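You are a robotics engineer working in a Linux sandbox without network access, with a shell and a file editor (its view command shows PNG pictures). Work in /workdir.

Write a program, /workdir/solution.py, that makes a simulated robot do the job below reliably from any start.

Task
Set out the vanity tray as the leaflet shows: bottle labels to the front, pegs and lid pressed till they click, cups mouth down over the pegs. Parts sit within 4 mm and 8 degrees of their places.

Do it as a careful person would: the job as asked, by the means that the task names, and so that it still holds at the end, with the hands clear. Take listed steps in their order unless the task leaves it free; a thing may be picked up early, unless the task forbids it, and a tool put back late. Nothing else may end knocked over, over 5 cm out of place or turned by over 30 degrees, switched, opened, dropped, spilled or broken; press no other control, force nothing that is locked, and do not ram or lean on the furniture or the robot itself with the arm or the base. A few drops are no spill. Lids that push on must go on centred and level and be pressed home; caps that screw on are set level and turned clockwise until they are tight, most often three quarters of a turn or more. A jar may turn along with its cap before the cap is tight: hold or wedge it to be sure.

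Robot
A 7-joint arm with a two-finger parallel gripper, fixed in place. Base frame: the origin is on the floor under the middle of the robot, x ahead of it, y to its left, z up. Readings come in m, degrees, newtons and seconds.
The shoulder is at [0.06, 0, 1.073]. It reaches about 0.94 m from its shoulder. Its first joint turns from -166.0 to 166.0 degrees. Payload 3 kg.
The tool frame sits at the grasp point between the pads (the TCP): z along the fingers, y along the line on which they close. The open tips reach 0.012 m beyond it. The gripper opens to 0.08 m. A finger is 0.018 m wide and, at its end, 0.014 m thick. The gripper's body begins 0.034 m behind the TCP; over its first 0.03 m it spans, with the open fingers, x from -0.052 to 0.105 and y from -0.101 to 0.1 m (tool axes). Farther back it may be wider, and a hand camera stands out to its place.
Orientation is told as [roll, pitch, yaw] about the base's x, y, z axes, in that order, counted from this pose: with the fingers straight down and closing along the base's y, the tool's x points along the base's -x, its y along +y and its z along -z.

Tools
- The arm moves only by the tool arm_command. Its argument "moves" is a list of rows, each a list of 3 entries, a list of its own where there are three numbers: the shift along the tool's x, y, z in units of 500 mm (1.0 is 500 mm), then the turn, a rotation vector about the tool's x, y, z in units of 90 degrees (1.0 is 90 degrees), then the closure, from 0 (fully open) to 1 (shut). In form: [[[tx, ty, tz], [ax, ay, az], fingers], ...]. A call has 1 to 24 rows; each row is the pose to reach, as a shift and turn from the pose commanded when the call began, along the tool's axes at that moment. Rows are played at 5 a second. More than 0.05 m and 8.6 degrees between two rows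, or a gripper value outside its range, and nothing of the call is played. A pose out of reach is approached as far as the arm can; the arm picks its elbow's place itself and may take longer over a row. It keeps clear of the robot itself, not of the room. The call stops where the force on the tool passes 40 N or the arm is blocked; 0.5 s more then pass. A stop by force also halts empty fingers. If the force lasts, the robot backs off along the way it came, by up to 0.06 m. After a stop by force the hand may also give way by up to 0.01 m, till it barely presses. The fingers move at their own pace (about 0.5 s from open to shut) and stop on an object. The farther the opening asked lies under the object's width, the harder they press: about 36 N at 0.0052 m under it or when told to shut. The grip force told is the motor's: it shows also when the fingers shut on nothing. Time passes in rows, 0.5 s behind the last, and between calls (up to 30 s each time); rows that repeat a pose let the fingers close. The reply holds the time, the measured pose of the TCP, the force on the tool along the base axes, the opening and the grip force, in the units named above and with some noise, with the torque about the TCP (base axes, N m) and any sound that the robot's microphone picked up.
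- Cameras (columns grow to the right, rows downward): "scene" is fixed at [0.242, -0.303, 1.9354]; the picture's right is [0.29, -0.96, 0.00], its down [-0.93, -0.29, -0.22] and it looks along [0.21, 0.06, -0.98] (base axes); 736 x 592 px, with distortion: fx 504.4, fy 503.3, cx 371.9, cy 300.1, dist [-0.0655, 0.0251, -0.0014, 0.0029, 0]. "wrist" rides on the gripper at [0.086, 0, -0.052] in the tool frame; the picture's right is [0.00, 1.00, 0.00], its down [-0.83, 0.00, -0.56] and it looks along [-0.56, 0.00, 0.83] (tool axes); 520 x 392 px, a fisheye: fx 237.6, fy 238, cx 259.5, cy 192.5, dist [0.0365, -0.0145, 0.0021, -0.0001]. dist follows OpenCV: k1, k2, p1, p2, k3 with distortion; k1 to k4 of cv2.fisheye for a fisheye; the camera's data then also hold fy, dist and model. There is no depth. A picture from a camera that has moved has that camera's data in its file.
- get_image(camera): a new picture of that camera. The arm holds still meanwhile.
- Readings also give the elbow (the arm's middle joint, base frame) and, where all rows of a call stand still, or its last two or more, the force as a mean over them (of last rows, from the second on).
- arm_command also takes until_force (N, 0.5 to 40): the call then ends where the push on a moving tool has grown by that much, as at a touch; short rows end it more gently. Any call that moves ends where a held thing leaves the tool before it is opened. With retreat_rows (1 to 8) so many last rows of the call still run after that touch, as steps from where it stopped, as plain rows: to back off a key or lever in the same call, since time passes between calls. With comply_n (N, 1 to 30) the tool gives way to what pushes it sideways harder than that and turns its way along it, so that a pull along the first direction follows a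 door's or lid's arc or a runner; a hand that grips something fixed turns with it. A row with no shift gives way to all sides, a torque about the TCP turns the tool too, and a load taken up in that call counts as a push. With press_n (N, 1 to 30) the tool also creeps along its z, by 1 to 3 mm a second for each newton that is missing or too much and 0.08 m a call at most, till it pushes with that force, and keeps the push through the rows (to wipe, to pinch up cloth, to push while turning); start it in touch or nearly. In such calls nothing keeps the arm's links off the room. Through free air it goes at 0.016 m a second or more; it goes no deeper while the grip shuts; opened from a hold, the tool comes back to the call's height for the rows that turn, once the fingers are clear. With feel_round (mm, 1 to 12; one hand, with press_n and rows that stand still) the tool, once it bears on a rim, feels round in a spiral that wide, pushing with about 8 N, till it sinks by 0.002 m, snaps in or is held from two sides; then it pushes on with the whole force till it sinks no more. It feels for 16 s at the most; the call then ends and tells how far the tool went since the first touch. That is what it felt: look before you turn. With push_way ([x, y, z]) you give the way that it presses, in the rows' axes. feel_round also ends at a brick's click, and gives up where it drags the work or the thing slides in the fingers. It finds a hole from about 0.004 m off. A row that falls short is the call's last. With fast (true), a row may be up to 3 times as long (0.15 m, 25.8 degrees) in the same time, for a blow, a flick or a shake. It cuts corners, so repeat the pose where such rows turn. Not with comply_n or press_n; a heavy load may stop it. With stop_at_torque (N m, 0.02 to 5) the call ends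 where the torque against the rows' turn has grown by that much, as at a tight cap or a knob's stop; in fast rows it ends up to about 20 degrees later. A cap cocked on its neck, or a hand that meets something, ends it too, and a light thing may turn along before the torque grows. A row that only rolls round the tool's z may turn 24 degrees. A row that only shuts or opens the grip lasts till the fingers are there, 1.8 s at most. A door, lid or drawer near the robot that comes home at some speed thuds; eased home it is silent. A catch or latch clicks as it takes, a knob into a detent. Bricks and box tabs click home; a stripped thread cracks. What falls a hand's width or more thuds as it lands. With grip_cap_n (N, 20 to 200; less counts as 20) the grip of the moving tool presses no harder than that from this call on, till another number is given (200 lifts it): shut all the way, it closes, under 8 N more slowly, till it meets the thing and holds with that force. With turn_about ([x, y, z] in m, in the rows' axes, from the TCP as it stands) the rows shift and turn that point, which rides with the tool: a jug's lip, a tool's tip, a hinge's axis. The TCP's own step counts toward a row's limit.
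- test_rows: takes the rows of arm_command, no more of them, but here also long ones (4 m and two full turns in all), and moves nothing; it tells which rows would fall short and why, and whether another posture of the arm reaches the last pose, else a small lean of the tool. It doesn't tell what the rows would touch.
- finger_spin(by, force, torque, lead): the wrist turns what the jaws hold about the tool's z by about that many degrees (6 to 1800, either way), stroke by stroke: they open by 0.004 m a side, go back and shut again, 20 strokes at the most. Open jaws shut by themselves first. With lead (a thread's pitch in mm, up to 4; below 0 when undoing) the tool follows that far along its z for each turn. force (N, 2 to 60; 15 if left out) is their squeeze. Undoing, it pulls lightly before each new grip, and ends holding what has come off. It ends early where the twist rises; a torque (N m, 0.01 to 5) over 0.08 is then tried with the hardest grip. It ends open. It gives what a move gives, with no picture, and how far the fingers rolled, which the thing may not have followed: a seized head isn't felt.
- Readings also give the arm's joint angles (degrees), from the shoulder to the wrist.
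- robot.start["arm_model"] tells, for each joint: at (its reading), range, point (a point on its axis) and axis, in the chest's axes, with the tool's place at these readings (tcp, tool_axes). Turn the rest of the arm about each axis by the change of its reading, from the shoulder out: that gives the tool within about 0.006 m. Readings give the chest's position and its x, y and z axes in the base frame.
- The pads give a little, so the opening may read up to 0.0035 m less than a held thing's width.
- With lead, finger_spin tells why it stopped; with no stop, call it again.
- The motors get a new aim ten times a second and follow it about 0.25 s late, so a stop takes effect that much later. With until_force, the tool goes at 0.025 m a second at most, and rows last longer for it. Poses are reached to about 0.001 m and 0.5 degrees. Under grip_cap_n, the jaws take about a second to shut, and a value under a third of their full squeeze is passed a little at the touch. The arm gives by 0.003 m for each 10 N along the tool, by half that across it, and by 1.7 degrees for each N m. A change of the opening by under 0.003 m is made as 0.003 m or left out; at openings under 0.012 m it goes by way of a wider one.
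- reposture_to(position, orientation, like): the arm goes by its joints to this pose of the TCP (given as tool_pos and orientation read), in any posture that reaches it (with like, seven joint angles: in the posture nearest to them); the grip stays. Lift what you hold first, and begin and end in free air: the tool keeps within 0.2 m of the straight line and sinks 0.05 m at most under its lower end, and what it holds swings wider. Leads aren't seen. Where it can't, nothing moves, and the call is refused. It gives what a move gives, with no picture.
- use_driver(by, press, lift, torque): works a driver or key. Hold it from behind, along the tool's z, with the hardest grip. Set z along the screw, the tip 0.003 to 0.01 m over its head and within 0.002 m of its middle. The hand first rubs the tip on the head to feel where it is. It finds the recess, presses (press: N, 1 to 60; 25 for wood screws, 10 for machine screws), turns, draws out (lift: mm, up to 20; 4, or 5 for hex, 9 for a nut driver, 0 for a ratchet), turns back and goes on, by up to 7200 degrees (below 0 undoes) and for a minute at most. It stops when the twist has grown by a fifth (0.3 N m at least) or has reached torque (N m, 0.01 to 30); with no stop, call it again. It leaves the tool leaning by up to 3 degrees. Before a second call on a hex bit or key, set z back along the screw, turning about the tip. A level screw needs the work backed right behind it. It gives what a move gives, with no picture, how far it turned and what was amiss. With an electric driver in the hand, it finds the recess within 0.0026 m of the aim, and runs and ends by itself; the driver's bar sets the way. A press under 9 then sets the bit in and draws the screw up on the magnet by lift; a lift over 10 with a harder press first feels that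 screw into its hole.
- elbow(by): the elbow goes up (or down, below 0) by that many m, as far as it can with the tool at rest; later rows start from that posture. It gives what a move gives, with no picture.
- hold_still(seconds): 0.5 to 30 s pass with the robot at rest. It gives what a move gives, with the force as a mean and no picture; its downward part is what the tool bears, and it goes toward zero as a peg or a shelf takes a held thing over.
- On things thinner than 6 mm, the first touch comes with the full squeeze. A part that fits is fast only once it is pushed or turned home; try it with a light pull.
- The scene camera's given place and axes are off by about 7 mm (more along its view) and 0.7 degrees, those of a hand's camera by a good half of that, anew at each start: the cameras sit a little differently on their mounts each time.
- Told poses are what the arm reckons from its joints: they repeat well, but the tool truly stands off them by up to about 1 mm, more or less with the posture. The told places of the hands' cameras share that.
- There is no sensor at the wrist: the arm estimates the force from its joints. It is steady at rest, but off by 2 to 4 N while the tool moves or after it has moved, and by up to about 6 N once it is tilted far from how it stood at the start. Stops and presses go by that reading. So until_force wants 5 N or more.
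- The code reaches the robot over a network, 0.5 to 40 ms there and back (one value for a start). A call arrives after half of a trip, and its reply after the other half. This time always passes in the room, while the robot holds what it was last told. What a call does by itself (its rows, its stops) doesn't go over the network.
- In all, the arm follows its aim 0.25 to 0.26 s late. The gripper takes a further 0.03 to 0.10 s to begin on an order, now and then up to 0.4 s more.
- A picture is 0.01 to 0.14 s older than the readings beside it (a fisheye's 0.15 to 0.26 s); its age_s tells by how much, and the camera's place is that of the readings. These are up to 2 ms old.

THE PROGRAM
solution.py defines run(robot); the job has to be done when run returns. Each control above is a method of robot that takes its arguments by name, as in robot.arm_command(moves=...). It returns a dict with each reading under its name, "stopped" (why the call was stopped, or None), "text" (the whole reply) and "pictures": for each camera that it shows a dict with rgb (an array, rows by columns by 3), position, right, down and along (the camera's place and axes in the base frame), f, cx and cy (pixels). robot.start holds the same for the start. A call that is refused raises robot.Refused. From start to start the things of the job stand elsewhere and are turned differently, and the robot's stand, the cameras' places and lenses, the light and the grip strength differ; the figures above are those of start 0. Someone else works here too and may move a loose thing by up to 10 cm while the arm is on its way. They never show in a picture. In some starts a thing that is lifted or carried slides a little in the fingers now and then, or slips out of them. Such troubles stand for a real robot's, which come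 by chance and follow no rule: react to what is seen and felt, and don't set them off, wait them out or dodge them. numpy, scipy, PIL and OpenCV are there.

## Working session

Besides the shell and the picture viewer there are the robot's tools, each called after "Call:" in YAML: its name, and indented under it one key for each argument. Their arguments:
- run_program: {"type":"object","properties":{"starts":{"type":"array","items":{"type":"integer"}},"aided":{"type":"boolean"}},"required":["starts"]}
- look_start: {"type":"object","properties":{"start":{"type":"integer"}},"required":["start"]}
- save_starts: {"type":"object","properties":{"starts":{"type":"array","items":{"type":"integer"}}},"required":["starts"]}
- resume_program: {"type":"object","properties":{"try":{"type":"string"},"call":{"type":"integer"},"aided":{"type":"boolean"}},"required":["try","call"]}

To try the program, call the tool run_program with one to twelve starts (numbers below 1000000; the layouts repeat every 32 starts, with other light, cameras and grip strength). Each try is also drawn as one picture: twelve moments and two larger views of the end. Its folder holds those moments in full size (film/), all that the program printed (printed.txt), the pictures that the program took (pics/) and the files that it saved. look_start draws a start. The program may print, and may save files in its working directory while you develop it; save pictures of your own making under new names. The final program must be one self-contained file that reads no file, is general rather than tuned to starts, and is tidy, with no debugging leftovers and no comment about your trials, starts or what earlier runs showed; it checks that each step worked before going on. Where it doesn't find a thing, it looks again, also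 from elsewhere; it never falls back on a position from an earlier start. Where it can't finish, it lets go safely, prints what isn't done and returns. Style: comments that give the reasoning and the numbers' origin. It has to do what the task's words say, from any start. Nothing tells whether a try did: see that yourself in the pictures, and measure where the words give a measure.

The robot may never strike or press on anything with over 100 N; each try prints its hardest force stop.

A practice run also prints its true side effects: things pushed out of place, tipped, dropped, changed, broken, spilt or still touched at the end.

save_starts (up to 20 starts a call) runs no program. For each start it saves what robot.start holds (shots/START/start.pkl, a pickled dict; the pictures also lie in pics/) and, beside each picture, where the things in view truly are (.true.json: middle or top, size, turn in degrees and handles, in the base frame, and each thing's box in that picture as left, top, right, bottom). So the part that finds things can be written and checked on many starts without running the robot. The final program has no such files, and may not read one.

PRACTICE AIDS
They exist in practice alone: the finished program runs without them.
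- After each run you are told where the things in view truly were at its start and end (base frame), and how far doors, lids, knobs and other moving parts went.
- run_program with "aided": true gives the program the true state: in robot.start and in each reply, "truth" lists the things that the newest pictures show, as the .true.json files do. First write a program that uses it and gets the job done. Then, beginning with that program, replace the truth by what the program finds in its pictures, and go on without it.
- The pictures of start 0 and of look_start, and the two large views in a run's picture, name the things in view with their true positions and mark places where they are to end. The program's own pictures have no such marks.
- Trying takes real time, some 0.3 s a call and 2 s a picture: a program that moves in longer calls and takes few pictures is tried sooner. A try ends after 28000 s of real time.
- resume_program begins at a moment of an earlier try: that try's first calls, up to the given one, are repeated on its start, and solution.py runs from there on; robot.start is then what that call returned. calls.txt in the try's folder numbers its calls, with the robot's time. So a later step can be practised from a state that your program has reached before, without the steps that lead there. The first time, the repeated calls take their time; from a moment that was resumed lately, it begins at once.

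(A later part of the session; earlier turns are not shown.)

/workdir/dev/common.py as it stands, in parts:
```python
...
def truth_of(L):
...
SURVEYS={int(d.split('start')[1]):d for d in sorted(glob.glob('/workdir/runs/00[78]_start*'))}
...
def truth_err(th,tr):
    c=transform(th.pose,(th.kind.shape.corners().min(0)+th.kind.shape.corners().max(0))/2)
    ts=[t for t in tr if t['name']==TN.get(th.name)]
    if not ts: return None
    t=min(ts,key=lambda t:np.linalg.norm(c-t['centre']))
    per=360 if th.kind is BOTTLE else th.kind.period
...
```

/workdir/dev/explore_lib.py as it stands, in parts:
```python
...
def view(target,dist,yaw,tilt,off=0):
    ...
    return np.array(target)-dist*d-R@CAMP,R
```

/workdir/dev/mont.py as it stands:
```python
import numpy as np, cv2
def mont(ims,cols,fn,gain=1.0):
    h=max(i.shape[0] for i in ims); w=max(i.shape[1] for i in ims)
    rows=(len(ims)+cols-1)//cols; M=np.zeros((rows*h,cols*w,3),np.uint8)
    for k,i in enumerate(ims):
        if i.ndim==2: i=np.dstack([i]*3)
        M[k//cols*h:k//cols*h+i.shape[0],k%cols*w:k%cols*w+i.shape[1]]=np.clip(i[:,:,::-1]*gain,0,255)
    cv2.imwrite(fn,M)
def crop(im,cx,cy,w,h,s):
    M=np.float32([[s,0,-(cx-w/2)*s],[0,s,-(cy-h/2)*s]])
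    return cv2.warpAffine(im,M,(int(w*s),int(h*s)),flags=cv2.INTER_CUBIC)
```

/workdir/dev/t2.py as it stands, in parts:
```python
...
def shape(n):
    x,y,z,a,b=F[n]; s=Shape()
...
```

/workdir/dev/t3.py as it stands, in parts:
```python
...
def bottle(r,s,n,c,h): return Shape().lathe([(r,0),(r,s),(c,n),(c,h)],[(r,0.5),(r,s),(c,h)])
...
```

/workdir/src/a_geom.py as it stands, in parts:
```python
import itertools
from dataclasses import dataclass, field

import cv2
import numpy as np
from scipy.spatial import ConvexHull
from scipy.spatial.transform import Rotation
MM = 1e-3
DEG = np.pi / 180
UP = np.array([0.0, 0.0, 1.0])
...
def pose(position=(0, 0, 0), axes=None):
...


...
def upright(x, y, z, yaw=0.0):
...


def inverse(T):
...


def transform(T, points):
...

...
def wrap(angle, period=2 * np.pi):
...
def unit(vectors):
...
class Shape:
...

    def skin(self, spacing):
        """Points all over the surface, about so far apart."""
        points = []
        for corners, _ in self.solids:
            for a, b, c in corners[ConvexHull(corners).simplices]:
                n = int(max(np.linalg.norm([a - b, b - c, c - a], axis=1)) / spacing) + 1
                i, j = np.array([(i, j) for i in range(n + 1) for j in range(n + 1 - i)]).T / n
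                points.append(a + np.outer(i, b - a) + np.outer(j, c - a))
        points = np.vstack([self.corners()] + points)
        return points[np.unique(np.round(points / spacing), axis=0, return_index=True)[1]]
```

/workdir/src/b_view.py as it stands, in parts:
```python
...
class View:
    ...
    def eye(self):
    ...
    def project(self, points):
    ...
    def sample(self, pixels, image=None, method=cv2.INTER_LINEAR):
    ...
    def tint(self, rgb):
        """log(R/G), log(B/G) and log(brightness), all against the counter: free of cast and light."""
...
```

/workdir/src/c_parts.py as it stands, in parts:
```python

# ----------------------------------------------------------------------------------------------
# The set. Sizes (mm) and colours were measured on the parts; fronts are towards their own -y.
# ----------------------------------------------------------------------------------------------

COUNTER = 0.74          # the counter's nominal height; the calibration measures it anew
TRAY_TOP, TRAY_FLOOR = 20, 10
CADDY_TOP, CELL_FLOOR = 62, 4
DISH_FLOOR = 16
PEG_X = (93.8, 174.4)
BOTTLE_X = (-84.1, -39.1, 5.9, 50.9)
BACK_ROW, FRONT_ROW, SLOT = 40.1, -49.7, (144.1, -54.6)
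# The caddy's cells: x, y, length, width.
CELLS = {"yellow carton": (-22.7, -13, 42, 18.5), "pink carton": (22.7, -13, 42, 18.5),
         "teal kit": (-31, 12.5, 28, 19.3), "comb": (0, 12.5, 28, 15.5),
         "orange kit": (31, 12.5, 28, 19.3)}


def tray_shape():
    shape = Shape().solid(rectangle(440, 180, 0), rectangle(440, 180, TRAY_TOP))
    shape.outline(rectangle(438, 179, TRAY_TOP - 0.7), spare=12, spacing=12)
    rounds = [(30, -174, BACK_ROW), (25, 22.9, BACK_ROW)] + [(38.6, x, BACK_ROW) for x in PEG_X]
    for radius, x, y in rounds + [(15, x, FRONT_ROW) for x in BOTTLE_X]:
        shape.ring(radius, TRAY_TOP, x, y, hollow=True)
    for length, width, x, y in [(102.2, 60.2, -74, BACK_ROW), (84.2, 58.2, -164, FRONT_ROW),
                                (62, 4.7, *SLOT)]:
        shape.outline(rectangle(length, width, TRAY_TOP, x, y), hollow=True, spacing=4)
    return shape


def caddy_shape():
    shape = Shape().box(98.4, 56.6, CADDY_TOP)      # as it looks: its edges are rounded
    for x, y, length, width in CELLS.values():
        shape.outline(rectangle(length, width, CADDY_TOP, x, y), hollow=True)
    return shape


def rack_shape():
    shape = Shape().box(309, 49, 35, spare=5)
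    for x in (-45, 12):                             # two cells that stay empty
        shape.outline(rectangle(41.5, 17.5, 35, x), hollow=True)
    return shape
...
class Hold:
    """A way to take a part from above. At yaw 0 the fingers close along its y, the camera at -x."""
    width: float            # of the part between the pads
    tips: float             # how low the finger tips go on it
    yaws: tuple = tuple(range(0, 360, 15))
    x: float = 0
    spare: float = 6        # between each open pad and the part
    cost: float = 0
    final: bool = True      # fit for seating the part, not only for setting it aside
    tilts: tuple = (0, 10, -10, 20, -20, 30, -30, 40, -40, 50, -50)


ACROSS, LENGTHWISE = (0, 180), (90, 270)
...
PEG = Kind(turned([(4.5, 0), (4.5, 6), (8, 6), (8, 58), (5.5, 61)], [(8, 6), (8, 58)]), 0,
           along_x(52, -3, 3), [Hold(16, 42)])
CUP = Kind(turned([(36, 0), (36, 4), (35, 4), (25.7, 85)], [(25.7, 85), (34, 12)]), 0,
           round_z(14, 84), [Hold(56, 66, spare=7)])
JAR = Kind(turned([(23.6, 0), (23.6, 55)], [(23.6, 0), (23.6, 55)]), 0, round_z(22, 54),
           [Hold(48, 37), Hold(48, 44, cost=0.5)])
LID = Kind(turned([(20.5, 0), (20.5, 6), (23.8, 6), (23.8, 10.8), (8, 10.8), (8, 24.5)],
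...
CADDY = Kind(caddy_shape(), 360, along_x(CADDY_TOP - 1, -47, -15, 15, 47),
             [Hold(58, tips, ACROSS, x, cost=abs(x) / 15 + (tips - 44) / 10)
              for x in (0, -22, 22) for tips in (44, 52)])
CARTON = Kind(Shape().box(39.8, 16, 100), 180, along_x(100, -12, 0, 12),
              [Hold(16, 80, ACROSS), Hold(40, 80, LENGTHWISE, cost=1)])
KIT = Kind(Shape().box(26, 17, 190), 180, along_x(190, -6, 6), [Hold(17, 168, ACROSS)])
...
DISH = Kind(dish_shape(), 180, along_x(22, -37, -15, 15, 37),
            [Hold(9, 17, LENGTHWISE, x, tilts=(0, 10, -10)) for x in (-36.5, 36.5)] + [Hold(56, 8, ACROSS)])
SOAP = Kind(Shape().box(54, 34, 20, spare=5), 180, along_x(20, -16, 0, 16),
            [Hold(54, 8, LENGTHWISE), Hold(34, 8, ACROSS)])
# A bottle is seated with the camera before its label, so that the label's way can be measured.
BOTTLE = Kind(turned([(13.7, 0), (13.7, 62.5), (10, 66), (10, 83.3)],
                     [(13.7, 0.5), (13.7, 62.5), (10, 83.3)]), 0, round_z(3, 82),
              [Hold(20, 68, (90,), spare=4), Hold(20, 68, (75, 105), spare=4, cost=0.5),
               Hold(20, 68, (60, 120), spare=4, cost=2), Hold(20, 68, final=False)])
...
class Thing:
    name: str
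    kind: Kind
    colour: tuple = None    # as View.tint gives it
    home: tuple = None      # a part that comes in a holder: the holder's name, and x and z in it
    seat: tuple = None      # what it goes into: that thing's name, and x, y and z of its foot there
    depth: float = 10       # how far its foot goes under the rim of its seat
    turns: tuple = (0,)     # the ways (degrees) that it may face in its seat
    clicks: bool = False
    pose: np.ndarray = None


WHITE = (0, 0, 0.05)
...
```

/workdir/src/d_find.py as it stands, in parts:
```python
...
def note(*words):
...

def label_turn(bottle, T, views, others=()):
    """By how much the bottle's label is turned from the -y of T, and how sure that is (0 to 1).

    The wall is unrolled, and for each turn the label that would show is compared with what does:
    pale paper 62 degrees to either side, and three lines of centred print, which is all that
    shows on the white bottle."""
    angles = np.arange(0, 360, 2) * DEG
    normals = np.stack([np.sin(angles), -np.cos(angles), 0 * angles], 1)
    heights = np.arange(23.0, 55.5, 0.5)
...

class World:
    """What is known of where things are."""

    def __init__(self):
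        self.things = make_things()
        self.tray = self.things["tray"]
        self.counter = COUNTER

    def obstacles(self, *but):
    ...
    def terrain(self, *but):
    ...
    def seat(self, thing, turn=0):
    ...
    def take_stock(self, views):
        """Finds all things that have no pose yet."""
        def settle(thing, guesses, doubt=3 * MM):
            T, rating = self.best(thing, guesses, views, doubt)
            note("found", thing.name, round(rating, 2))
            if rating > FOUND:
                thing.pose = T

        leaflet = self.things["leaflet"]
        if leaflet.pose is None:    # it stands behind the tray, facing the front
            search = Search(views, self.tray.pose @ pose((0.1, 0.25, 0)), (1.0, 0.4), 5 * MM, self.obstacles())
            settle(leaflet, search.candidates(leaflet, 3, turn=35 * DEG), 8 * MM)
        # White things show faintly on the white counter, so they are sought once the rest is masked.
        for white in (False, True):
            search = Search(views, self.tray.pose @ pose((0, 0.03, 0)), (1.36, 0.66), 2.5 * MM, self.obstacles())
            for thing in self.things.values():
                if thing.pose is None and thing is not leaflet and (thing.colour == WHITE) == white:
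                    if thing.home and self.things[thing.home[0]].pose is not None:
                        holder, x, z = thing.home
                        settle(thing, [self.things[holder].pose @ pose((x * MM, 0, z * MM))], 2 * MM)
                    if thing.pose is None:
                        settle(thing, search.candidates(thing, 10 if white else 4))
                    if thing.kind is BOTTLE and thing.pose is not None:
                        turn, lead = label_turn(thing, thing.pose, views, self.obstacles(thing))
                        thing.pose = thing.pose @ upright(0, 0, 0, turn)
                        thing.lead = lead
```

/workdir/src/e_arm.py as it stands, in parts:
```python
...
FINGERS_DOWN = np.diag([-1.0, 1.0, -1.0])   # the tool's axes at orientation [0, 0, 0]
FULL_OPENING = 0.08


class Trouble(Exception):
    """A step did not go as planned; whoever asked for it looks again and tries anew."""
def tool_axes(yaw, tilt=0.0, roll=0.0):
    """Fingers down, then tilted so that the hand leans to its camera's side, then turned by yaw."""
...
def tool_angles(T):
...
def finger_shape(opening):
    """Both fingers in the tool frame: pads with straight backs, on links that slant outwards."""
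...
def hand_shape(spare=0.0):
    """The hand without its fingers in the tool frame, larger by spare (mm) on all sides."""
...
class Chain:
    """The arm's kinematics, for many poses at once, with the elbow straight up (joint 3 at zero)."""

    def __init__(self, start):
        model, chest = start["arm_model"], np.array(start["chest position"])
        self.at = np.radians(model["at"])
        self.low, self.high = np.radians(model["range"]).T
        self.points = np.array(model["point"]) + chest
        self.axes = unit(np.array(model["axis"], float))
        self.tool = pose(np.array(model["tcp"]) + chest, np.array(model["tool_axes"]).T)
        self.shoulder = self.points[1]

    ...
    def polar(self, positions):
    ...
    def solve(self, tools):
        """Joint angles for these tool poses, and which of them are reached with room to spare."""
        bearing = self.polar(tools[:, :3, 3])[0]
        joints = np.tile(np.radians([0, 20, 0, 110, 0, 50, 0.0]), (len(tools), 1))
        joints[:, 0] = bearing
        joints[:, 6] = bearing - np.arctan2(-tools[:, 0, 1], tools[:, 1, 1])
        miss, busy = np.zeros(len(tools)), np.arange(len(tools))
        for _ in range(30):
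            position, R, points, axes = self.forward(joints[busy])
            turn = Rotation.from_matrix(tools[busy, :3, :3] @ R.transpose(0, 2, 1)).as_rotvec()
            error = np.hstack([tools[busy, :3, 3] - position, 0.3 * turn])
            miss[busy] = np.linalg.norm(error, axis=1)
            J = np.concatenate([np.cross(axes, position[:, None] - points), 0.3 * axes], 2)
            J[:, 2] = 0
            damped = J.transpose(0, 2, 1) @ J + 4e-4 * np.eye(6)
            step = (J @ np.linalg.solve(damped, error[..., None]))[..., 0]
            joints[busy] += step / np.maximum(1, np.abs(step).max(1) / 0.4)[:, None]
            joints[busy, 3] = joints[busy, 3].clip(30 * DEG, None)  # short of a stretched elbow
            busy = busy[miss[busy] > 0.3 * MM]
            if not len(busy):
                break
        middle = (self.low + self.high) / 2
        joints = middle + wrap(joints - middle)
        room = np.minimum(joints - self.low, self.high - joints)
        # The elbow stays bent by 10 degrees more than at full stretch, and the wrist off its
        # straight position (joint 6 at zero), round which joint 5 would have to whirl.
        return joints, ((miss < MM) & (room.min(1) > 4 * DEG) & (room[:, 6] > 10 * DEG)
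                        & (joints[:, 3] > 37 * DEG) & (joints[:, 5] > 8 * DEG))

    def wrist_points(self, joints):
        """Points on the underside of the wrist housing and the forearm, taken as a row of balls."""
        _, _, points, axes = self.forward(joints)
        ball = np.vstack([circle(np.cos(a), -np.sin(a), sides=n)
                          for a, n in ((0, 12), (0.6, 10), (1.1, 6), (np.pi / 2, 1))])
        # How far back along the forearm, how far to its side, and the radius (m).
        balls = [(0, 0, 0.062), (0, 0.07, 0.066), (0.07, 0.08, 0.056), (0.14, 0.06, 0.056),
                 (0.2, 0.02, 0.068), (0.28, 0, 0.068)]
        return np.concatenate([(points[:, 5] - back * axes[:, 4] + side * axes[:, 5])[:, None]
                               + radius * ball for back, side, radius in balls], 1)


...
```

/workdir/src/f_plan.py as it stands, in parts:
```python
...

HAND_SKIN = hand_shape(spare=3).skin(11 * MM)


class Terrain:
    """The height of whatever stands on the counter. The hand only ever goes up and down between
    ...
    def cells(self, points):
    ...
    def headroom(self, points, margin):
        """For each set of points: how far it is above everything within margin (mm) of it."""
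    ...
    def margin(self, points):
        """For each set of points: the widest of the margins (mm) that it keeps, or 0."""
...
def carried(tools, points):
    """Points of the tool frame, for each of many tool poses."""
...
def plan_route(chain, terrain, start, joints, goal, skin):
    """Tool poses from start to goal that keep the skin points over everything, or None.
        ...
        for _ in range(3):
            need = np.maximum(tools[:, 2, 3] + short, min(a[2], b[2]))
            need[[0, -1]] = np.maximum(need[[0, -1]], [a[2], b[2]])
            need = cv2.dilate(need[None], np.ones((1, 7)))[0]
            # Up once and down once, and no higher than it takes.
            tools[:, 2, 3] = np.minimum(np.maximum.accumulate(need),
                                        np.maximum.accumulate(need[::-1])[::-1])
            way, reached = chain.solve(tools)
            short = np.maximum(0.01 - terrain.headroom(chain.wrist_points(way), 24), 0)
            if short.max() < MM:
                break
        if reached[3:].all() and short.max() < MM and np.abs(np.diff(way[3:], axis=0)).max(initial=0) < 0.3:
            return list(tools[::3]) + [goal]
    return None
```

```bash
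cd /workdir; python3 - <<'E'
s=open('src/d_find.py').read()
a=s.index('def label_turn'); b=s.index('class World')
s=s[:a]+'''ROUND_ABOUT = np.arange(0, 360, 2) * DEG


def label_misfit(bottle, T, view, others=()):
    """For each turn of the label from the -y of T: how badly that would explain the picture.

    The wall is unrolled and compared with pale paper that reaches 62 degrees to either side. On
    the white bottle the paper does not show, and its three lines of centred print serve instead."""
    normals = np.stack([np.sin(ROUND_ABOUT), -np.cos(ROUND_ABOUT), 0 * ROUND_ABOUT], 1)
    heights = np.arange(21.0, 57.0, 0.5)
    wall = transform(T, (13.9 * normals[:, None] + heights[:, None] * UP) * MM)
    sight = view.eye - wall[:, len(heights) // 2]
    facing = (unit(sight) * (normals @ T[:3, :3].T)).sum(1)
    clear = view.clear(wall[:, 4::8].reshape(-1, 3), others).reshape(len(wall), -1).all(1)
    # A column counts by the square of the pixels that a degree of it takes up.
    weight = clear * (facing > 0.25) * (0.1 * facing / np.linalg.norm(sight, axis=1)) ** 2
    tints = view.tint(view.sample(view.project(wall)[0]))

    def compare(seen, half_width):
        apart = np.abs(wrap(ROUND_ABOUT[:, None] - ROUND_ABOUT)) / DEG
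        return (np.clip((half_width - apart) / 6 + 0.5, 0, 1) - seen.clip(0, 1)) ** 2 @ weight

    if bottle.colour != WHITE:
        own = np.array(bottle.colour[:2])
        return 3 * compare(1.6 - 2 * np.median(tints[..., :2], 1) @ own / (own @ own), 62)
    # Print is darker than the blank paper over and under it, whatever the shading.
    ink = cv2.morphologyEx(cv2.GaussianBlur(tints[..., 2], (0, 0), 1.5), cv2.MORPH_BLACKHAT, np.ones((1, 19)))
    misfit = 0
    for height, half_width in ((50, 35), (37.5, 47), (27.5, 25)):
        line = grey_closing(ink[:, np.abs(heights - height) < 2.6].max(1), 5, mode="wrap")
        misfit = misfit + compare((line - 0.02) / 0.06, half_width)
    return misfit


def face_label(bottle, views, others=()):
    """Adds these pictures to what is known of the label, and turns the bottle's pose to match."""
    misfit = bottle.label + sum(label_misfit(bottle, bottle.pose, view, others) for view in views)
    # Where several turns fit alike, as on a side not yet seen, take the middle one.
    best = gaussian_filter1d(misfit, 1, mode="wrap") + 0.02 * gaussian_filter1d(misfit, 20, mode="wrap")
    bottle.label = np.roll(misfit, -best.argmin())
    bottle.pose = bottle.pose @ upright(0, 0, 0, ROUND_ABOUT[best.argmin()])


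'''+s[b:]
s=s.replace('''                        turn, lead = label_turn(thing, thing.pose, views, self.obstacles(thing))
                        thing.pose = thing.pose @ upright(0, 0, 0, turn)
                        thing.lead = lead
''','''                        face_label(thing, views, self.obstacles(thing))
''').replace('''            note("found", thing.name, round(rating, 2))\n''','''            if rating < 0.3: note("found", thing.name, round(rating, 2))\n''')
open('src/d_find.py','w').write(s)
s=open('src/a_geom.py').read()
s=s.replace("import itertools\nfrom dataclasses import dataclass, field","from dataclasses import dataclass\nfrom functools import cache").replace("from scipy.spatial import C","from scipy.ndimage import gaussian_filter1d, grey_closing\nfrom scipy.spatial import C")
s=s.replace("    def skin(self, spacing):","    @cache\n    def skin(self, spacing):")
open('src/a_geom.py','w').write(s)
s=open('src/c_parts.py').read()
s=s.replace("    pose: np.ndarray = None\n","    pose: np.ndarray = None\n    label: np.ndarray = 0   # a bottle: the misfit of each turn of its label, from all pictures so far\n")
open('src/c_parts.py','w').write(s)

s=open('src/f_plan.py').read()
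s=s.replace('''HAND_SKIN = hand_shape(spare=3).skin(11 * MM)
''','''HAND_SKIN = hand_shape(spare=3).skin(9 * MM)
FINGER_SKIN = finger_shape(2 * MM).skin(4 * MM)


def gripper_skin(opening):
    spread = np.sign(FINGER_SKIN) * [0, opening / 2 - MM, 0]
    return np.vstack([HAND_SKIN, FINGER_SKIN + spread])
''')
s=s.replace("return list(tools[::3]) + [goal]","# The arm lags behind its rows; it waits a row at either corner, so as not to cut it.\n            return [tools[0], *tools[::3], tools[-1], goal]")
s+='''

# ----------------------------------------------------------------------------------------------
# Choosing grips
# ----------------------------------------------------------------------------------------------

@dataclass(eq=False)
class Grip:
    tool: np.ndarray    # in the part's frame
    hold: Hold
    cost: float

    @property
    def opening(self):
        return (self.hold.width + 2 * self.hold.spare) * MM


@cache
def grips_of(kind):
    grips = []
    for hold in kind.holds:
        for tilt in np.radians(hold.tilts):
            # The tips end 12 mm beyond the TCP and are 18 mm wide.
            z = hold.tips + 12 * np.cos(tilt) + 9 * abs(np.sin(tilt))
            grips += [Grip(pose((hold.x * MM, 0, z * MM), tool_axes(yaw * DEG, tilt)), hold,
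                           hold.cost + (tilt / (20 * DEG)) ** 2) for yaw in hold.yaws]
    return grips


class Planner:
    """Finds the grip with which one part can be both taken and set down."""

    CROWDING = {24: 0, 14: 0.3, 8: 1, 4: 2.5, 2: 6, 0: np.inf}  # the cost of each margin (mm)

    def __init__(self, chain, world, thing, ignore=()):
        self.chain, self.thing = chain, thing
        self.terrain = world.terrain(thing, *ignore)
        self.grips = grips_of(thing.kind)

    def costs(self, grips, poses):
        """How awkward each grip is with the part at each pose; inf where it can't be done."""
        costs = np.full((len(grips), len(poses)), np.inf)
        tools = np.array([[T @ grip.tool for T in poses] for grip in grips]).reshape(-1, 4, 4)
        openings = np.repeat([grip.opening for grip in grips], len(poses))
        for opening in set(openings):
            # Round parts bring the hand to the same pose in many ways.
            index = np.flatnonzero(openings == opening)
            _, first, same = np.unique(tools[index].round(4) + 0.0, axis=0, return_index=True, return_inverse=True)
            costs.flat[index] = self.tool_costs(tools[index[first]], opening)[same.ravel()]
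        return costs

    def tool_costs(self, tools, opening):
        margins = self.terrain.margin(carried(tools, gripper_skin(opening)))
        costs = np.array([self.CROWDING[margin] for margin in margins], float)
        free = np.flatnonzero(np.isfinite(costs))
        if len(free):
            joints, reached = self.chain.solve(tools[free])
            wrist = self.chain.wrist_points(joints)
            costs[free[~reached | (self.terrain.headroom(wrist, 14) < 5 * MM)]] = np.inf
            # Corrections need room in the joints: mind a nearly stretched or tightly folded elbow.
            elbow = joints[:, 3] / DEG
            costs[free] += np.maximum(0, 50 - elbow) / 8 + np.maximum(0, elbow - 135) / 5
        return costs

    def pick_costs(self, grips, T):
        costs = self.costs(grips, [T])[:, 0] + [grip.cost for grip in grips]
        itself = Terrain([(self.thing.kind.shape, T)], 0)
        for i in np.flatnonzero(np.isfinite(costs)):
            if itself.headroom(transform(T @ grips[i].tool, gripper_skin(grips[i].opening)), 2) < 0:
                costs[i] = np.inf
        return costs

    def load(self, grip):
        """The skin of the hand with the part in it."""
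        part = transform(inverse(grip.tool), self.thing.kind.shape.skin(7 * MM))
        return np.vstack([gripper_skin(grip.opening), part])

    def can_carry(self, grip, start, goal):
        start, goal = start @ grip.tool, goal @ grip.tool
        joints = self.chain.solve(start[None])[0][0]
        return plan_route(self.chain, self.terrain, start, joints, goal, self.load(grip)) is not None

    def best(self, grips, start, goals, avoid=()):
        """The cheapest (cost, grip, index of the goal) that takes the part from start to a goal."""
        pick = self.pick_costs(grips, start)
        usable = [i for i in np.flatnonzero(np.isfinite(pick)) if grips[i] not in avoid]
        if usable:
            grips = [grips[i] for i in usable]
            total = pick[usable, None] + self.costs(grips, goals)
            for i, j in np.stack(np.unravel_index(total.argsort(None, kind="stable"), total.shape), 1)[:12]:
                if np.isfinite(total[i, j]) and self.can_carry(grips[i], start, goals[j]):
                    return total[i, j], grips[i], j
        return np.inf, None, None
'''
open('src/f_plan.py','w').write(s)
E
cat > dev/t14.py <<'E'
exec(open('/workdir/dev/common.py').read())
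for n in map(int,sys.argv[1:]):
    poses,counter,start=pickle.load(open(f'tmp/world{n}.pkl','rb')); t0=time.time()
    W=World(); W.counter=counter; ch=Chain(start); out=[]
    tr=truth_of(pickle.load(open(SURVEYS[n]+'/log.pkl','rb')))
    for k,T in poses.items():
        th=W.things[k]; th.pose=T
        if th.kind is BOTTLE: th.pose=T@upright(0,0,0,-truth_err(th,tr)[1]*DEG)
    for th in W.things.values():
        if not th.seat: continue
        P=Planner(ch,W,th); goals=[W.seat(th,t) for t in th.turns]
        G=[g for g in P.grips if g.hold.final]
        c,g,j=P.best(G,th.pose,goals)
        if g is None: out.append('%s NONE(pick %d place %d)'%(th.name,np.isfinite(P.pick_costs(P.grips,th.pose)).sum(),np.isfinite(P.costs(G,goals)).sum())); j=0
        elif c>3 or n==0: out.append('%s %.1f t%.0f'%(th.name,c,tool_angles(g.tool)[1]/DEG))
        th.pose=goals[j]
    print(n,'%.0fs'%(time.time()-t0),'; '.join(out))
E
export OMP_NUM_THREADS=1; (python3 dev/t14.py 0 1 2 3 4 5 > tmp/o1 & python3 dev/t14.py 6 7 8 9 10 11 >tmp/o2; wait) 2>&1 | tail; cat tmp/o1 tmp/o2
```

```text
0 4s left peg 0.2 t-0; right peg 0.2 t-10; left cup 0.8 t10; right cup 0.0 t-0; jar 2.5 t-30; lid 0.0 t-0; caddy 4.5 t-20; yellow carton 2.7 t-20; pink carton 3.7 t-30; orange kit 0.0 t-0; comb 5.4 t-20; teal kit 0.0 t-0; dispenser 0.3 t-0; dish 4.1 t-0; soap NONE(pick 19 place 0); shampoo 4.0 t-10; conditioner 3.6 t-10; shower gel 2.5 t-0; body lotion 2.5 t-0; sign 4.1 t30
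1 4s caddy NONE(pick 0 place 71); comb 6.0 t20; soap NONE(pick 0 place 2); conditioner 5.3 t-10; body lotion 7.8 t-10
2 5s left peg 3.2 t30; right peg NONE(pick 0 place 2184); left cup 3.7 t-30; comb 4.5 t20; dish 6.1 t10; soap 6.6 t10; body lotion 4.8 t-20
3 3s jar 4.7 t-10; caddy 4.5 t-10; pink carton 5.0 t-30; comb 8.2 t-40; dish NONE(pick 9 place 4); soap NONE(pick 7 place 0); shampoo 9.9 t-10; conditioner 10.8 t-10; shower gel 4.1 t-10; body lotion 12.1 t30; sign 4.7 t30
4 4s comb 4.5 t20; dish NONE(pick 12 place 4); soap NONE(pick 5 place 0); conditioner 5.4 t-10; shower gel 4.2 t20; body lotion 6.1 t-10
5 4s right peg 3.4 t-30; jar 5.0 t-40; caddy 3.3 t-0; comb 4.5 t20; dish 5.8 t-0; soap NONE(pick 4 place 0); shampoo 3.7 t30; conditioner 3.8 t10; body lotion 7.6 t30
6 4s comb 4.9 t20; dish NONE(pick 11 place 2); soap NONE(pick 12 place 0); shampoo NONE(pick 176 place 17); conditioner 13.1 t-20; shower gel 4.3 t-20; sign 3.5 t-30
7 4s right peg 4.9 t-40; caddy NONE(pick 0 place 72); yellow carton 3.8 t10; pink carton NONE(pick 0 place 28); comb 3.8 t20; soap NONE(pick 1 place 2); shower gel 5.1 t20
8 4s caddy NONE(pick 1 place 76); comb 4.5 t20; dish NONE(pick 9 place 4); soap NONE(pick 10 place 0); shampoo 3.8 t-0; conditioner 9.3 t-0; shower gel 8.1 t-10; body lotion 5.0 t-10
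9 4s caddy 4.7 t-30; pink carton NONE(pick 0 place 26); comb 4.5 t-20; dish 4.6 t-0; soap NONE(pick 13 place 0); conditioner 6.6 t-10; body lotion 6.1 t-10
10 4s caddy 5.5 t-40; comb 6.0 t-20; soap NONE(pick 6 place 2); shampoo 3.7 t-0; conditioner NONE(pick 2 place 20); body lotion 6.2 t-10
11 4s comb 4.5 t20; dish NONE(pick 14 place 2); soap NONE(pick 5 place 0); shampoo 6.5 t-0; conditioner 7.2 t-10; body lotion 8.6 t-10
```

```bash
cd /workdir; cat > dev/t15.py <<'E'
exec(open('/workdir/dev/common.py').read())
def why(n,name,where,show=12):
    poses,counter,start=pickle.load(open(f'tmp/world{n}.pkl','rb'))
    W=World(); W.counter=counter; ch=Chain(start)
    for k,T in poses.items(): W.things[k].pose=T
    for th in W.things.values():
        if th.name==name: break
        if th.seat: th.pose=W.seat(th,0)
    P=Planner(ch,W,th); T=th.pose if where=='pick' else W.seat(th,0)
    print(n,name,where,'r=%.3f'%ch.polar(T[:3,3])[1]); rows=[]
    for g in P.grips:
        sk=gripper_skin(g.opening); pts=transform(T@g.tool,sk); P.terrain.headroom(pts,2)
        h=pts[:,2]-P.terrain.widened[2][P.terrain.cells(pts)]; j,ok=ch.solve((T@g.tool)[None])
        rows.append((h.min(),'  w%d x%d yaw %4.0f tilt %3.0f room %5.1f at %s ik %d wrist %.0f j %s'%(g.hold.width,g.hold.x,*tool_angles(g.tool)[:2]/DEG,h.min()*1000,(sk[h.argmin()]*1000).round(),ok[0],1000*P.terrain.headroom(ch.wrist_points(j),14)[0],(j[0]/DEG).round())))
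    for r in sorted(rows,key=lambda r:-r[0])[:show]: print(r[1])
if __name__=='__main__':
    for a in sys.argv[1:]:
        n,name,where=a.split(','); why(int(n),name,where,6)
E
python3 dev/t15.py 0,soap,place 1,soap,pick 4,dish,place "2,right peg,pick" 1,caddy,pick 7,caddy,pick "7,pink carton,pick"
```

```text
0 soap place r=0.454
  w54 x0 yaw  -90 tilt -50 room   1.5 at [-9. 40. 12.] ik 0 wrist 53 j [ -18.   43.    0.  154.  -15.  -66. -186.]
  w54 x0 yaw   90 tilt  40 room   1.5 at [ 9. 38. 12.] ik 0 wrist 88 j [-17.  35.   0. 156. -14. -51.  -4.]
  w54 x0 yaw   90 tilt  10 room   1.5 at [ 9. 38. 12.] ik 0 wrist 177 j [ -5.  21.   0. 148.  34.   1. -38.]
  w54 x0 yaw   90 tilt  20 room   1.5 at [ 9. 38. 12.] ik 0 wrist 145 j [-17.  23.   0. 153. -20. -17.   4.]
  w54 x0 yaw   90 tilt  30 room   1.5 at [ 9. 38. 12.] ik 0 wrist 119 j [-17.  28.   0. 156. -15. -34.  -2.]
  w54 x0 yaw   90 tilt  50 room -13.9 at [111. -21. -35.] ik 0 wrist 53 j [-18.  43.   0. 154. -15. -66.  -6.]
1 soap pick r=0.807
  w34 x0 yaw    0 tilt  10 room   8.0 at [ 9. 37. 12.] ik 0 wrist 35 j [ 58.  86.   0.  30. -10.  73. 102.]
  w34 x0 yaw  180 tilt -10 room   8.0 at [ -9. -37.  12.] ik 0 wrist 38 j [ 58.  86.   0.  30. -10.  73. -78.]
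  w34 x0 yaw    0 tilt  20 room   8.0 at [ 9. 37. 12.] ik 0 wrist 57 j [ 61.  88.   0.  30. -20.  78. 106.]
  w34 x0 yaw  180 tilt -20 room   8.0 at [ -9. -37.  12.] ik 0 wrist 57 j [ 61.  88.   0.  30. -20.  78. -74.]
  w34 x0 yaw  180 tilt -30 room   8.0 at [ -9. -37.  12.] ik 0 wrist -6 j [ 63.  91.   0.  30. -29.  83. -71.]
  w34 x0 yaw    0 tilt -40 room   8.0 at [-9. 37. 12.] ik 0 wrist -94 j [48. 89.  0. 30. 42. 75. 75.]
4 dish place r=0.514
  w9 x36 yaw   90 tilt  10 room   6.5 at [ 9. 18. 12.] ik 0 wrist 111 j [ 38.  27.   0. 138.  13.   6. -20.]
  w9 x36 yaw   90 tilt  -0 room   6.5 at [ -3. -15.  12.] ik 1 wrist 127 j [ 36.  27.   0. 132.   0.  21.  -9.]
  w9 x-36 yaw   90 tilt  -0 room   6.5 at [  0. -18.  12.] ik 1 wrist 180 j [ 44.  27.   0. 133.   0.  20.  -1.]
  w9 x-36 yaw   90 tilt  10 room   6.5 at [  9. -11.  12.] ik 0 wrist 147 j [ 45.  26.   0. 139.   1.   4.  -2.]
  w9 x36 yaw   90 tilt -10 room -70.9 at [-48.  48. -97.] ik 1 wrist 172 j [ 36.  29.   0. 125.  -2.  36.  -6.]
  w9 x-36 yaw   90 tilt -10 room -94.0 at [-42. -21. -73.] ik 1 wrist 177 j [ 44.  29.   0. 126.  -0.  35.  -1.]
2 right peg pick r=0.907
  w16 x0 yaw -105 tilt  10 room  35.6 at [  9. -28.  12.] ik 0 wrist -33 j [-7. 94.  0. 30. -8. 85. 66.]
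  w16 x0 yaw   75 tilt -10 room  35.6 at [-9. 28. 12.] ik 0 wrist -33 j [  -7.   94.    0.   30.   -8.   85. -114.]
  w16 x0 yaw -105 tilt -50 room  35.5 at [ -9. -28.  12.] ik 0 wrist -350 j [-21. 133.   0.  30.  84. 140. 125.]
  w16 x0 yaw -105 tilt -40 room  35.5 at [ -9. -28.  12.] ik 0 wrist -337 j [-20. 131.   0.  30.  78. 146. 125.]
  w16 x0 yaw -120 tilt -50 room  35.5 at [-9. 28. 12.] ik 0 wrist -157 j [-20. 110.   0.  30.  55. 117.  95.]
  w16 x0 yaw  -90 tilt  10 room  35.5 at [  9. -28.  12.] ik 0 wrist -27 j [-7. 93.  0. 30. -7. 81. 51.]
1 caddy pick r=0.531
  w58 x-22 yaw  180 tilt -30 room -25.2 at [ 24. -97. -31.] ik 1 wrist 116 j [ 76.  31.   0. 117. -34.  52. -37.]
  w58 x22 yaw  180 tilt  50 room -26.3 at [ -24. -105.  -31.] ik 1 wrist 173 j [  53.   29.    0.  127.   74.   53. -148.]
  w58 x22 yaw    0 tilt -50 room -27.8 at [ 22. 105. -31.] ik 1 wrist 173 j [ 53.  29.   0. 127.  74.  53.  32.]
  w58 x-22 yaw    0 tilt  30 room -31.7 at [ 87. -21. -35.] ik 0 wrist 116 j [  76.   31.    0.  117.  -34.   52. -217.]
  w58 x-22 yaw  180 tilt -30 room -33.2 at [ 24. -97. -31.] ik 1 wrist 109 j [ 76.  32.   0. 117. -35.  52. -36.]
  w58 x22 yaw  180 tilt  50 room -34.3 at [ -24. -105.  -31.] ik 1 wrist 165 j [  53.   30.    0.  126.   75.   52. -149.]
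7 caddy pick r=0.851
  w58 x22 yaw  180 tilt  10 room  52.3 at [ 9. 49. 12.] ik 0 wrist -90 j [  47.   92.    0.   30.    8.   93. -122.]
  w58 x22 yaw    0 tilt -10 room  52.3 at [ -9. -49.  12.] ik 0 wrist -90 j [47. 92.  0. 30.  8. 93. 58.]
  w58 x22 yaw  180 tilt  20 room  52.3 at [ 9. 49. 12.] ik 0 wrist -143 j [  44.   95.    0.   30.   17.  105. -121.]
  w58 x22 yaw    0 tilt -20 room  52.3 at [ -9. -49.  12.] ik 0 wrist -143 j [ 44.  95.   0.  30.  17. 105.  59.]
  w58 x22 yaw    0 tilt -30 room  52.3 at [ -9. -49.  12.] ik 0 wrist -200 j [ 42. 101.   0.  30.  29. 122.  67.]
  w58 x22 yaw    0 tilt -40 room  52.3 at [ -9. -49.  12.] ik 0 wrist -246 j [ 37. 119.   0.  30.  58. 144.  97.]
7 pink carton pick r=0.843
  w40 x0 yaw  -90 tilt  10 room  80.1 at [  9. -40.  12.] ik 0 wrist -115 j [  56.   89.    0.   30.    5.   97. -147.]
  w40 x0 yaw  -90 tilt  20 room  80.1 at [  9. -40.  12.] ik 0 wrist -168 j [  54.   94.    0.   30.   12.  118. -144.]
  w40 x0 yaw   90 tilt -30 room  80.1 at [-9. 40. 12.] ik 0 wrist -424 j [ 47. 135.   0.  30.  89. 170. 116.]
  w40 x0 yaw   90 tilt -40 room  80.1 at [-9. 40. 12.] ik 0 wrist -447 j [  98.  167.    0.   30. -170.  161. -198.]
  w40 x0 yaw  -90 tilt -10 room  80.1 at [ -9. -40.  12.] ik 0 wrist -16 j [  59.   81.    0.   30.   -6.   67. -143.]
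  w40 x0 yaw  -90 tilt  -0 room  80.1 at [ -9. -40.  12.] ik 0 wrist -68 j [  58.   85.    0.   30.   -0.   81. -146.]
```

```bash
cd /workdir; python3 - <<'E'
import pickle
s=pickle.load(open('tmp/world0.pkl','rb'))[2]; print(s['arm_model'])
s=open('dev/t15.py').read()
s=s.replace("rows.append((h.min(),","rows.append((min(h.min(),0.002)-0.001*max(0,40-j[0,3]/DEG)-0.0001*g.cost,")
open('dev/t15.py','w').write(s)
E
python3 dev/t15.py 0,soap,place 1,soap,pick  "2,right peg,pick" 7,caddy,pick "7,pink carton,pick" | cut -c1-150
```

```text
{'at': [-77.03, -16.67, -1.98, 132.88, -0.63, 63.79, -78.62], 'range': [[-164.0, 164.0], [-99.0, 99.0], [-164.0, 164.0], [6.0, 174.0], [-164.0, 164.0], [-33.0, 179.0], [-209.0, 119.0]], 'point': [[0.06, 0.0, 0.0], [0.06, 0.0, 0.0], [0.0396, 0.0883, 0.3027], [0.0546, 0.0107, 0.3264], [0.1288, -0.3629, 0.2308], [0.1288, -0.3629, 0.2308], [0.1461, -0.4492, 0.1238]], 'axis': [[0.0, 0.0, 1.0], [0.9745, 0.2245, 0.0], [-0.0644, 0.2795, 0.958], [0.9813, 0.1922, 0.0099], [0.1767, -0.8796, -0.4417], [0.9804, 0.197, 0.0], [-0.0001, 0.0001, -1.0]], 'slides': [False, False, False, False, False, False, False], 'tcp': [0.1461, -0.4492, 0.0238], 'tool_axes': [[-1.0, 0.0004, 0.0001], [0.0004, 1.0, 0.0001], [-0.0001, 0.0001, -1.0]]}
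0 soap place r=0.454
  w54 x0 yaw   90 tilt  10 room   1.5 at [ 9. 38. 12.] ik 0 wrist 177 j [ -5.  21.   0. 148.  34.   1. -38.]
  w54 x0 yaw   90 tilt  20 room   1.5 at [ 9. 38. 12.] ik 0 wrist 145 j [-17.  23.   0. 153. -20. -17.   4.]
  w54 x0 yaw   90 tilt  30 room   1.5 at [ 9. 38. 12.] ik 0 wrist 119 j [-17.  28.   0. 156. -15. -34.  -2.]
  w54 x0 yaw   90 tilt  40 room   1.5 at [ 9. 38. 12.] ik 0 wrist 88 j [-17.  35.   0. 156. -14. -51.  -4.]
  w54 x0 yaw  -90 tilt -50 room   1.5 at [-9. 40. 12.] ik 0 wrist 53 j [ -18.   43.    0.  154.  -15.  -66. -186.]
  w54 x0 yaw   90 tilt  50 room -13.9 at [111. -21. -35.] ik 0 wrist 53 j [-18.  43.   0. 154. -15. -66.  -6.]
1 soap pick r=0.807
  w54 x0 yaw   90 tilt  10 room   8.0 at [  9. -47.  12.] ik 1 wrist -25 j [56. 69.  0. 56. -2. 44.  8.]
  w54 x0 yaw  -90 tilt -10 room   8.0 at [-9. 47. 12.] ik 1 wrist -25 j [  56.   69.    0.   57.   -2.   44. -172.]
  w54 x0 yaw   90 tilt  20 room   8.0 at [  9. -47.  12.] ik 1 wrist -48 j [56. 64.  0. 70. -5. 26. 11.]
  w54 x0 yaw  -90 tilt -20 room   8.0 at [-9. 47. 12.] ik 1 wrist -48 j [  56.   64.    0.   70.   -5.   26. -169.]
  w54 x0 yaw  -90 tilt -30 room   8.0 at [-9. 47. 12.] ik 1 wrist -93 j [  55.   63.    0.   77.  -16.   11. -159.]
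  w54 x0 yaw   90 tilt  30 room  -2.3 at [111. -21. -35.] ik 1 wrist -93 j [ 55.  63.   0.  77. -16.  11.  21.]
2 right peg pick r=0.907
  w16 x0 yaw  105 tilt  30 room  35.3 at [ 9. 28. 12.] ik 0 wrist -344 j [-19. 122.   0.  99. 140. 157. -15.]
  w16 x0 yaw  120 tilt  30 room  35.3 at [ 9. 28. 12.] ik 0 wrist -242 j [-30. 100.   0. 122. 139. 143. -21.]
  w16 x0 yaw  135 tilt  30 room  35.2 at [ 9. 28. 12.] ik 0 wrist -433 j [-11. 146.   0.  53. 173. 161.  -8.]
  w16 x0 yaw  150 tilt  30 room  35.3 at [ 9. 21. 12.] ik 0 wrist -382 j [  -4.  134.    0.   76. -167.  163.    8.]
  w16 x0 yaw  165 tilt  30 room  35.3 at [ 9. 21. 12.] ik 0 wrist -208 j [  15.  101.    0.  122. -135.  143.   17.]
  w16 x0 yaw  180 tilt  30 room  35.3 at [ 9. 21. 12.] ik 0 wrist -381 j [   0.  134.    0.   76. -133.  161.   17.]
7 caddy pick r=0.851
  w58 x-22 yaw    0 tilt  30 room  18.7 at [ 32.  29. -79.] ik 0 wrist -56 j [ 56.  79.   0.  34. -32.  59.  82.]
  w58 x-22 yaw    0 tilt  30 room  10.7 at [ 32.  29. -79.] ik 0 wrist -64 j [ 56.  81.   0.  31. -32.  59.  81.]
  w58 x0 yaw    0 tilt  -0 room   3.7 at [ 99.  21. -48.] ik 0 wrist -85 j [50. 89.  0. 30. -0. 80. 61.]
  w58 x0 yaw  180 tilt  -0 room  44.3 at [-9. 49. 12.] ik 0 wrist -85 j [  50.   89.    0.   30.   -0.   80. -119.]
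  w58 x0 yaw  180 tilt  10 room  44.3 at [ 9. 49. 12.] ik 0 wrist -82 j [  48.   92.    0.   30.    8.   90. -121.]
  w58 x0 yaw    0 tilt -10 room  44.3 at [ -9. -49.  12.] ik 0 wrist -83 j [48. 92.  0. 30.  8. 90. 59.]
7 pink carton pick r=0.843
  w40 x0 yaw  -90 tilt  50 room  32.2 at [111. -21. -35.] ik 0 wrist -442 j [ 130.  157.    0.   42. -126.  164.   -9.]
  w40 x0 yaw   90 tilt -50 room  79.6 at [-55.  21. -42.] ik 0 wrist -442 j [ 130.  157.    0.   42. -126.  164. -189.]
  w16 x0 yaw    0 tilt  20 room  80.1 at [  9. -28.  12.] ik 0 wrist -145 j [ 62.  91.   0.  30. -16. 104. 124.]
  w16 x0 yaw  180 tilt -20 room  80.1 at [-9. 28. 12.] ik 0 wrist -145 j [ 62.  91.   0.  30. -16. 104. -56.]
  w40 x0 yaw  -90 tilt  -0 room  80.1 at [ -9. -40.  12.] ik 0 wrist -68 j [  58.   85.    0.   30.   -0.   81. -146.]
  w40 x0 yaw  -90 tilt  10 room  80.1 at [  9. -40.  12.] ik 0 wrist -115 j [  56.   89.    0.   30.    5.   97. -147.]
```

```bash
cd /workdir; python3 - <<'E'
s=open('src/e_arm.py').read()
s=s.replace('''"""The arm's kinematics, for many poses at once, with the elbow straight up (joint 3 at zero)."""''','''"""The arm's kinematics, for many poses at once, with the elbow up (joint 3 near zero)."""''')
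s=s.replace('''            J[:, 2] = 0
''','''            J[:, 2] *= SWIVEL
''').replace('''            joints[busy] += step /''','''            step[:, 2] *= SWIVEL
            joints[busy] += step /''').replace('''joints[busy, 3].clip(30 * DEG, None)  # short of a stretched elbow''','''joints[busy, 3].clip(STRETCHED + 3 * DEG, None)''')
a=s.index("        # The elbow stays bent"); b=s.index("    def wrist_points")
s=s[:a]+'''        return joints, (miss < 0.5 * MM) & (room.min(1) > 4 * DEG) & (room[:, 6] > 10 * DEG)

'''+s[b:]
s=s.replace('''        balls = [(0, 0, 0.062), (0, 0.07, 0.066), (0.07, 0.08, 0.056), (0.14, 0.06, 0.056),
                 (0.2, 0.02, 0.068), (0.28, 0, 0.068)]''','''        balls = [(0, -0.01, 0.054), (0, 0.04, 0.056), (0, 0.085, 0.056), (0.06, 0.09, 0.045),
                 (0.13, 0.07, 0.045), (0.2, 0.02, 0.06), (0.27, 0, 0.062)]''')
s=s.replace("FULL_OPENING = 0.08\n","FULL_OPENING = 0.08\nSTRETCHED = 27 * DEG    # joint 4 where upper arm and forearm are in line\nSWIVEL = 0.25           # the elbow's readiness to swing aside, which it must near a straight wrist\n")
s=s.replace("for _ in range(30):","for _ in range(40):").replace("+ 4e-4 * np.eye(6)","+ (2e-5 + 0.01 * miss[busy, None, None]) * np.eye(6)")
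open('src/e_arm.py','w').write(s)

s=open('src/f_plan.py').read()
s=s.replace("short = np.maximum(0.01 - terrain.headroom(chain.wrist_points(way), 24), 0)","short = np.maximum(0.01 - terrain.headroom(chain.wrist_points(way), 14), 0)")
s=s.replace("np.abs(np.diff(way[3:], axis=0)).max(initial=0) < 0.3","np.abs(np.diff(way[3:, 6])).max(initial=0) < 1")
s=s.replace('''            grips += [Grip(pose((hold.x * MM, 0, z * MM), tool_axes(yaw * DEG, tilt)), hold,
                           hold.cost + (tilt / (20 * DEG)) ** 2) for yaw in hold.yaws]''','''            for off in {0, -hold.slack, hold.slack}:
                grips += [Grip(upright(hold.x * MM, 0, z * MM, yaw * DEG) @ pose((off * MM, 0, 0), tool_axes(0, tilt)),
                               hold, hold.cost + abs(tilt / (18 * DEG)) ** 1.5 + 2 * bool(off))
                          for yaw in hold.yaws]''')
s=s.replace("self.terrain.headroom(wrist, 14) < 5 * MM","self.terrain.headroom(wrist, 8) < 4 * MM")
s=s.replace("np.maximum(0, 50 - elbow) / 8 + np.maximum(0, elbow - 135) / 5","(np.maximum(0, 52 - elbow) / 9) ** 2 + np.maximum(0, elbow - 140) / 5")
open('src/f_plan.py','w').write(s)

s=open('src/c_parts.py').read()
s=s.replace("    spare: float = 6 ","    slack: float = 0        # how far the hand may also be off that place, along the pads\n    spare: float = 6 ")
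s=s.replace("tilts: tuple = (0, 10, -10, 20, -20, 30, -30, 40, -40, 50, -50)","tilts: tuple = (0, 8, -8, 16, -16, 24, -24, 32, -32, 40, -40, 48, -48, 56, -56)")
s=s.replace("[Hold(16, 42)]","[Hold(16, 42, slack=6)]").replace("Hold(56, 66, spare=7)","Hold(56, 66, slack=6, spare=7)").replace("[Hold(48, 37), Hold(48, 44, cost=0.5)]","[Hold(48, 37, slack=6), Hold(48, 44, cost=0.5)]")
s=s.replace('''[Hold(58, tips, ACROSS, x, cost=abs(x) / 15 + (tips - 44) / 10)
              for x in (0, -22, 22) for tips in (44, 52)]''','''[Hold(58, 44, ACROSS, slack=20), Hold(58, 52, ACROSS, slack=20, cost=1),
              Hold(58, 44, ACROSS, slack=42, cost=2, final=False)]''')
s=s.replace("[Hold(16, 80, ACROSS), Hold(40, 80, LENGTHWISE, cost=1)]","[Hold(16, 80, ACROSS, slack=12), Hold(40, 80, LENGTHWISE, cost=1),\n               Hold(16, 90, ACROSS, slack=18, cost=2, final=False), Hold(40, 90, LENGTHWISE, slack=6, cost=2, final=False)]")
s=s.replace("tilts=(0, 10, -10)","tilts=(0, 8, -8, 16, -16)").replace("[Hold(56, 8, ACROSS)]","[Hold(56, 8, ACROSS, slack=22)]").replace("Hold(34, 8, ACROSS)","Hold(34, 8, ACROSS, slack=15)")
open('src/c_parts.py','w').write(s)
E
sed -i 's/wrist_points(j),14/wrist_points(j),8/' dev/t15.py
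export OMP_NUM_THREADS=1; (python3 dev/t14.py 0 1 2 3 4 5 > tmp/o1 & python3 dev/t14.py 6 7 8 9 10 11 >tmp/o2; wait) 2>&1 | tail; cat tmp/o1 tmp/o2
```

```text
0 8s left peg 0.1 t-0; right peg 0.8 t16; left cup 0.8 t16; right cup 0.0 t-0; jar 2.7 t-32; lid 0.0 t-0; caddy 3.4 t-32; yellow carton 1.8 t-24; pink carton 2.7 t-32; orange kit 0.0 t-0; comb 4.3 t24; teal kit 0.0 t-0; dispenser 0.3 t-0; dish 2.0 t8; soap 9.2 t24; shampoo 3.1 t-8; conditioner 2.8 t-8; shower gel 2.5 t-0; body lotion 2.5 t-0; sign 2.9 t32
1 8s caddy NONE(pick 6 place 97); comb 6.5 t-24; soap NONE(pick 0 place 8); conditioner 4.4 t-8; body lotion 6.9 t-0
2 7s left peg 3.3 t-24; right peg 11.8 t-40; left cup 3.3 t-40; comb 4.3 t24; dish 4.8 t16; soap 4.0 t16; conditioner 3.3 t-16; body lotion 3.5 t-16
3 7s jar 3.7 t-16; caddy 3.8 t-8; pink carton 3.8 t-16; comb 6.8 t-40; dish 9.4 t8; soap NONE(pick 9 place 4); shampoo 6.8 t-8; conditioner 8.0 t-16; shower gel 3.3 t-16; body lotion 10.0 t32; sign 3.5 t32
4 8s comb 5.0 t24; dish 5.7 t-0; soap NONE(pick 18 place 6); conditioner 4.4 t-16; shower gel 3.4 t16; body lotion 5.0 t-16
5 7s jar 4.0 t-40; caddy 4.0 t-0; comb 5.0 t24; dish 3.2 t8; soap NONE(pick 13 place 6); conditioner 3.6 t16; body lotion 6.3 t40
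6 8s comb 5.0 t24; dish 6.2 t16; soap 4.7 t24; shampoo 7.0 t16; conditioner 8.9 t-16; shower gel 3.5 t-16
7 7s right peg 3.9 t-40; caddy NONE(pick 0 place 92); pink carton NONE(pick 3 place 114); comb 4.3 t-24; soap NONE(pick 2 place 8); shower gel 4.2 t24
8 8s caddy NONE(pick 8 place 98); comb 4.3 t-24; dish 4.4 t16; soap 11.3 t16; conditioner 7.3 t-0; shower gel 7.3 t-8; body lotion 3.9 t-16
9 8s caddy 5.4 t-32; pink carton NONE(pick 2 place 108); comb 5.0 t-24; soap 7.8 t16; conditioner 5.5 t-16; body lotion 5.0 t-16
10 8s caddy 3.8 t-24; comb 6.5 t-24; soap NONE(pick 18 place 8); conditioner 3.8 t8; body lotion 4.9 t16
11 7s comb 5.0 t-24; dish 6.0 t8; soap NONE(pick 19 place 0); shampoo 4.5 t-0; conditioner 6.2 t-16; body lotion 7.7 t8
```

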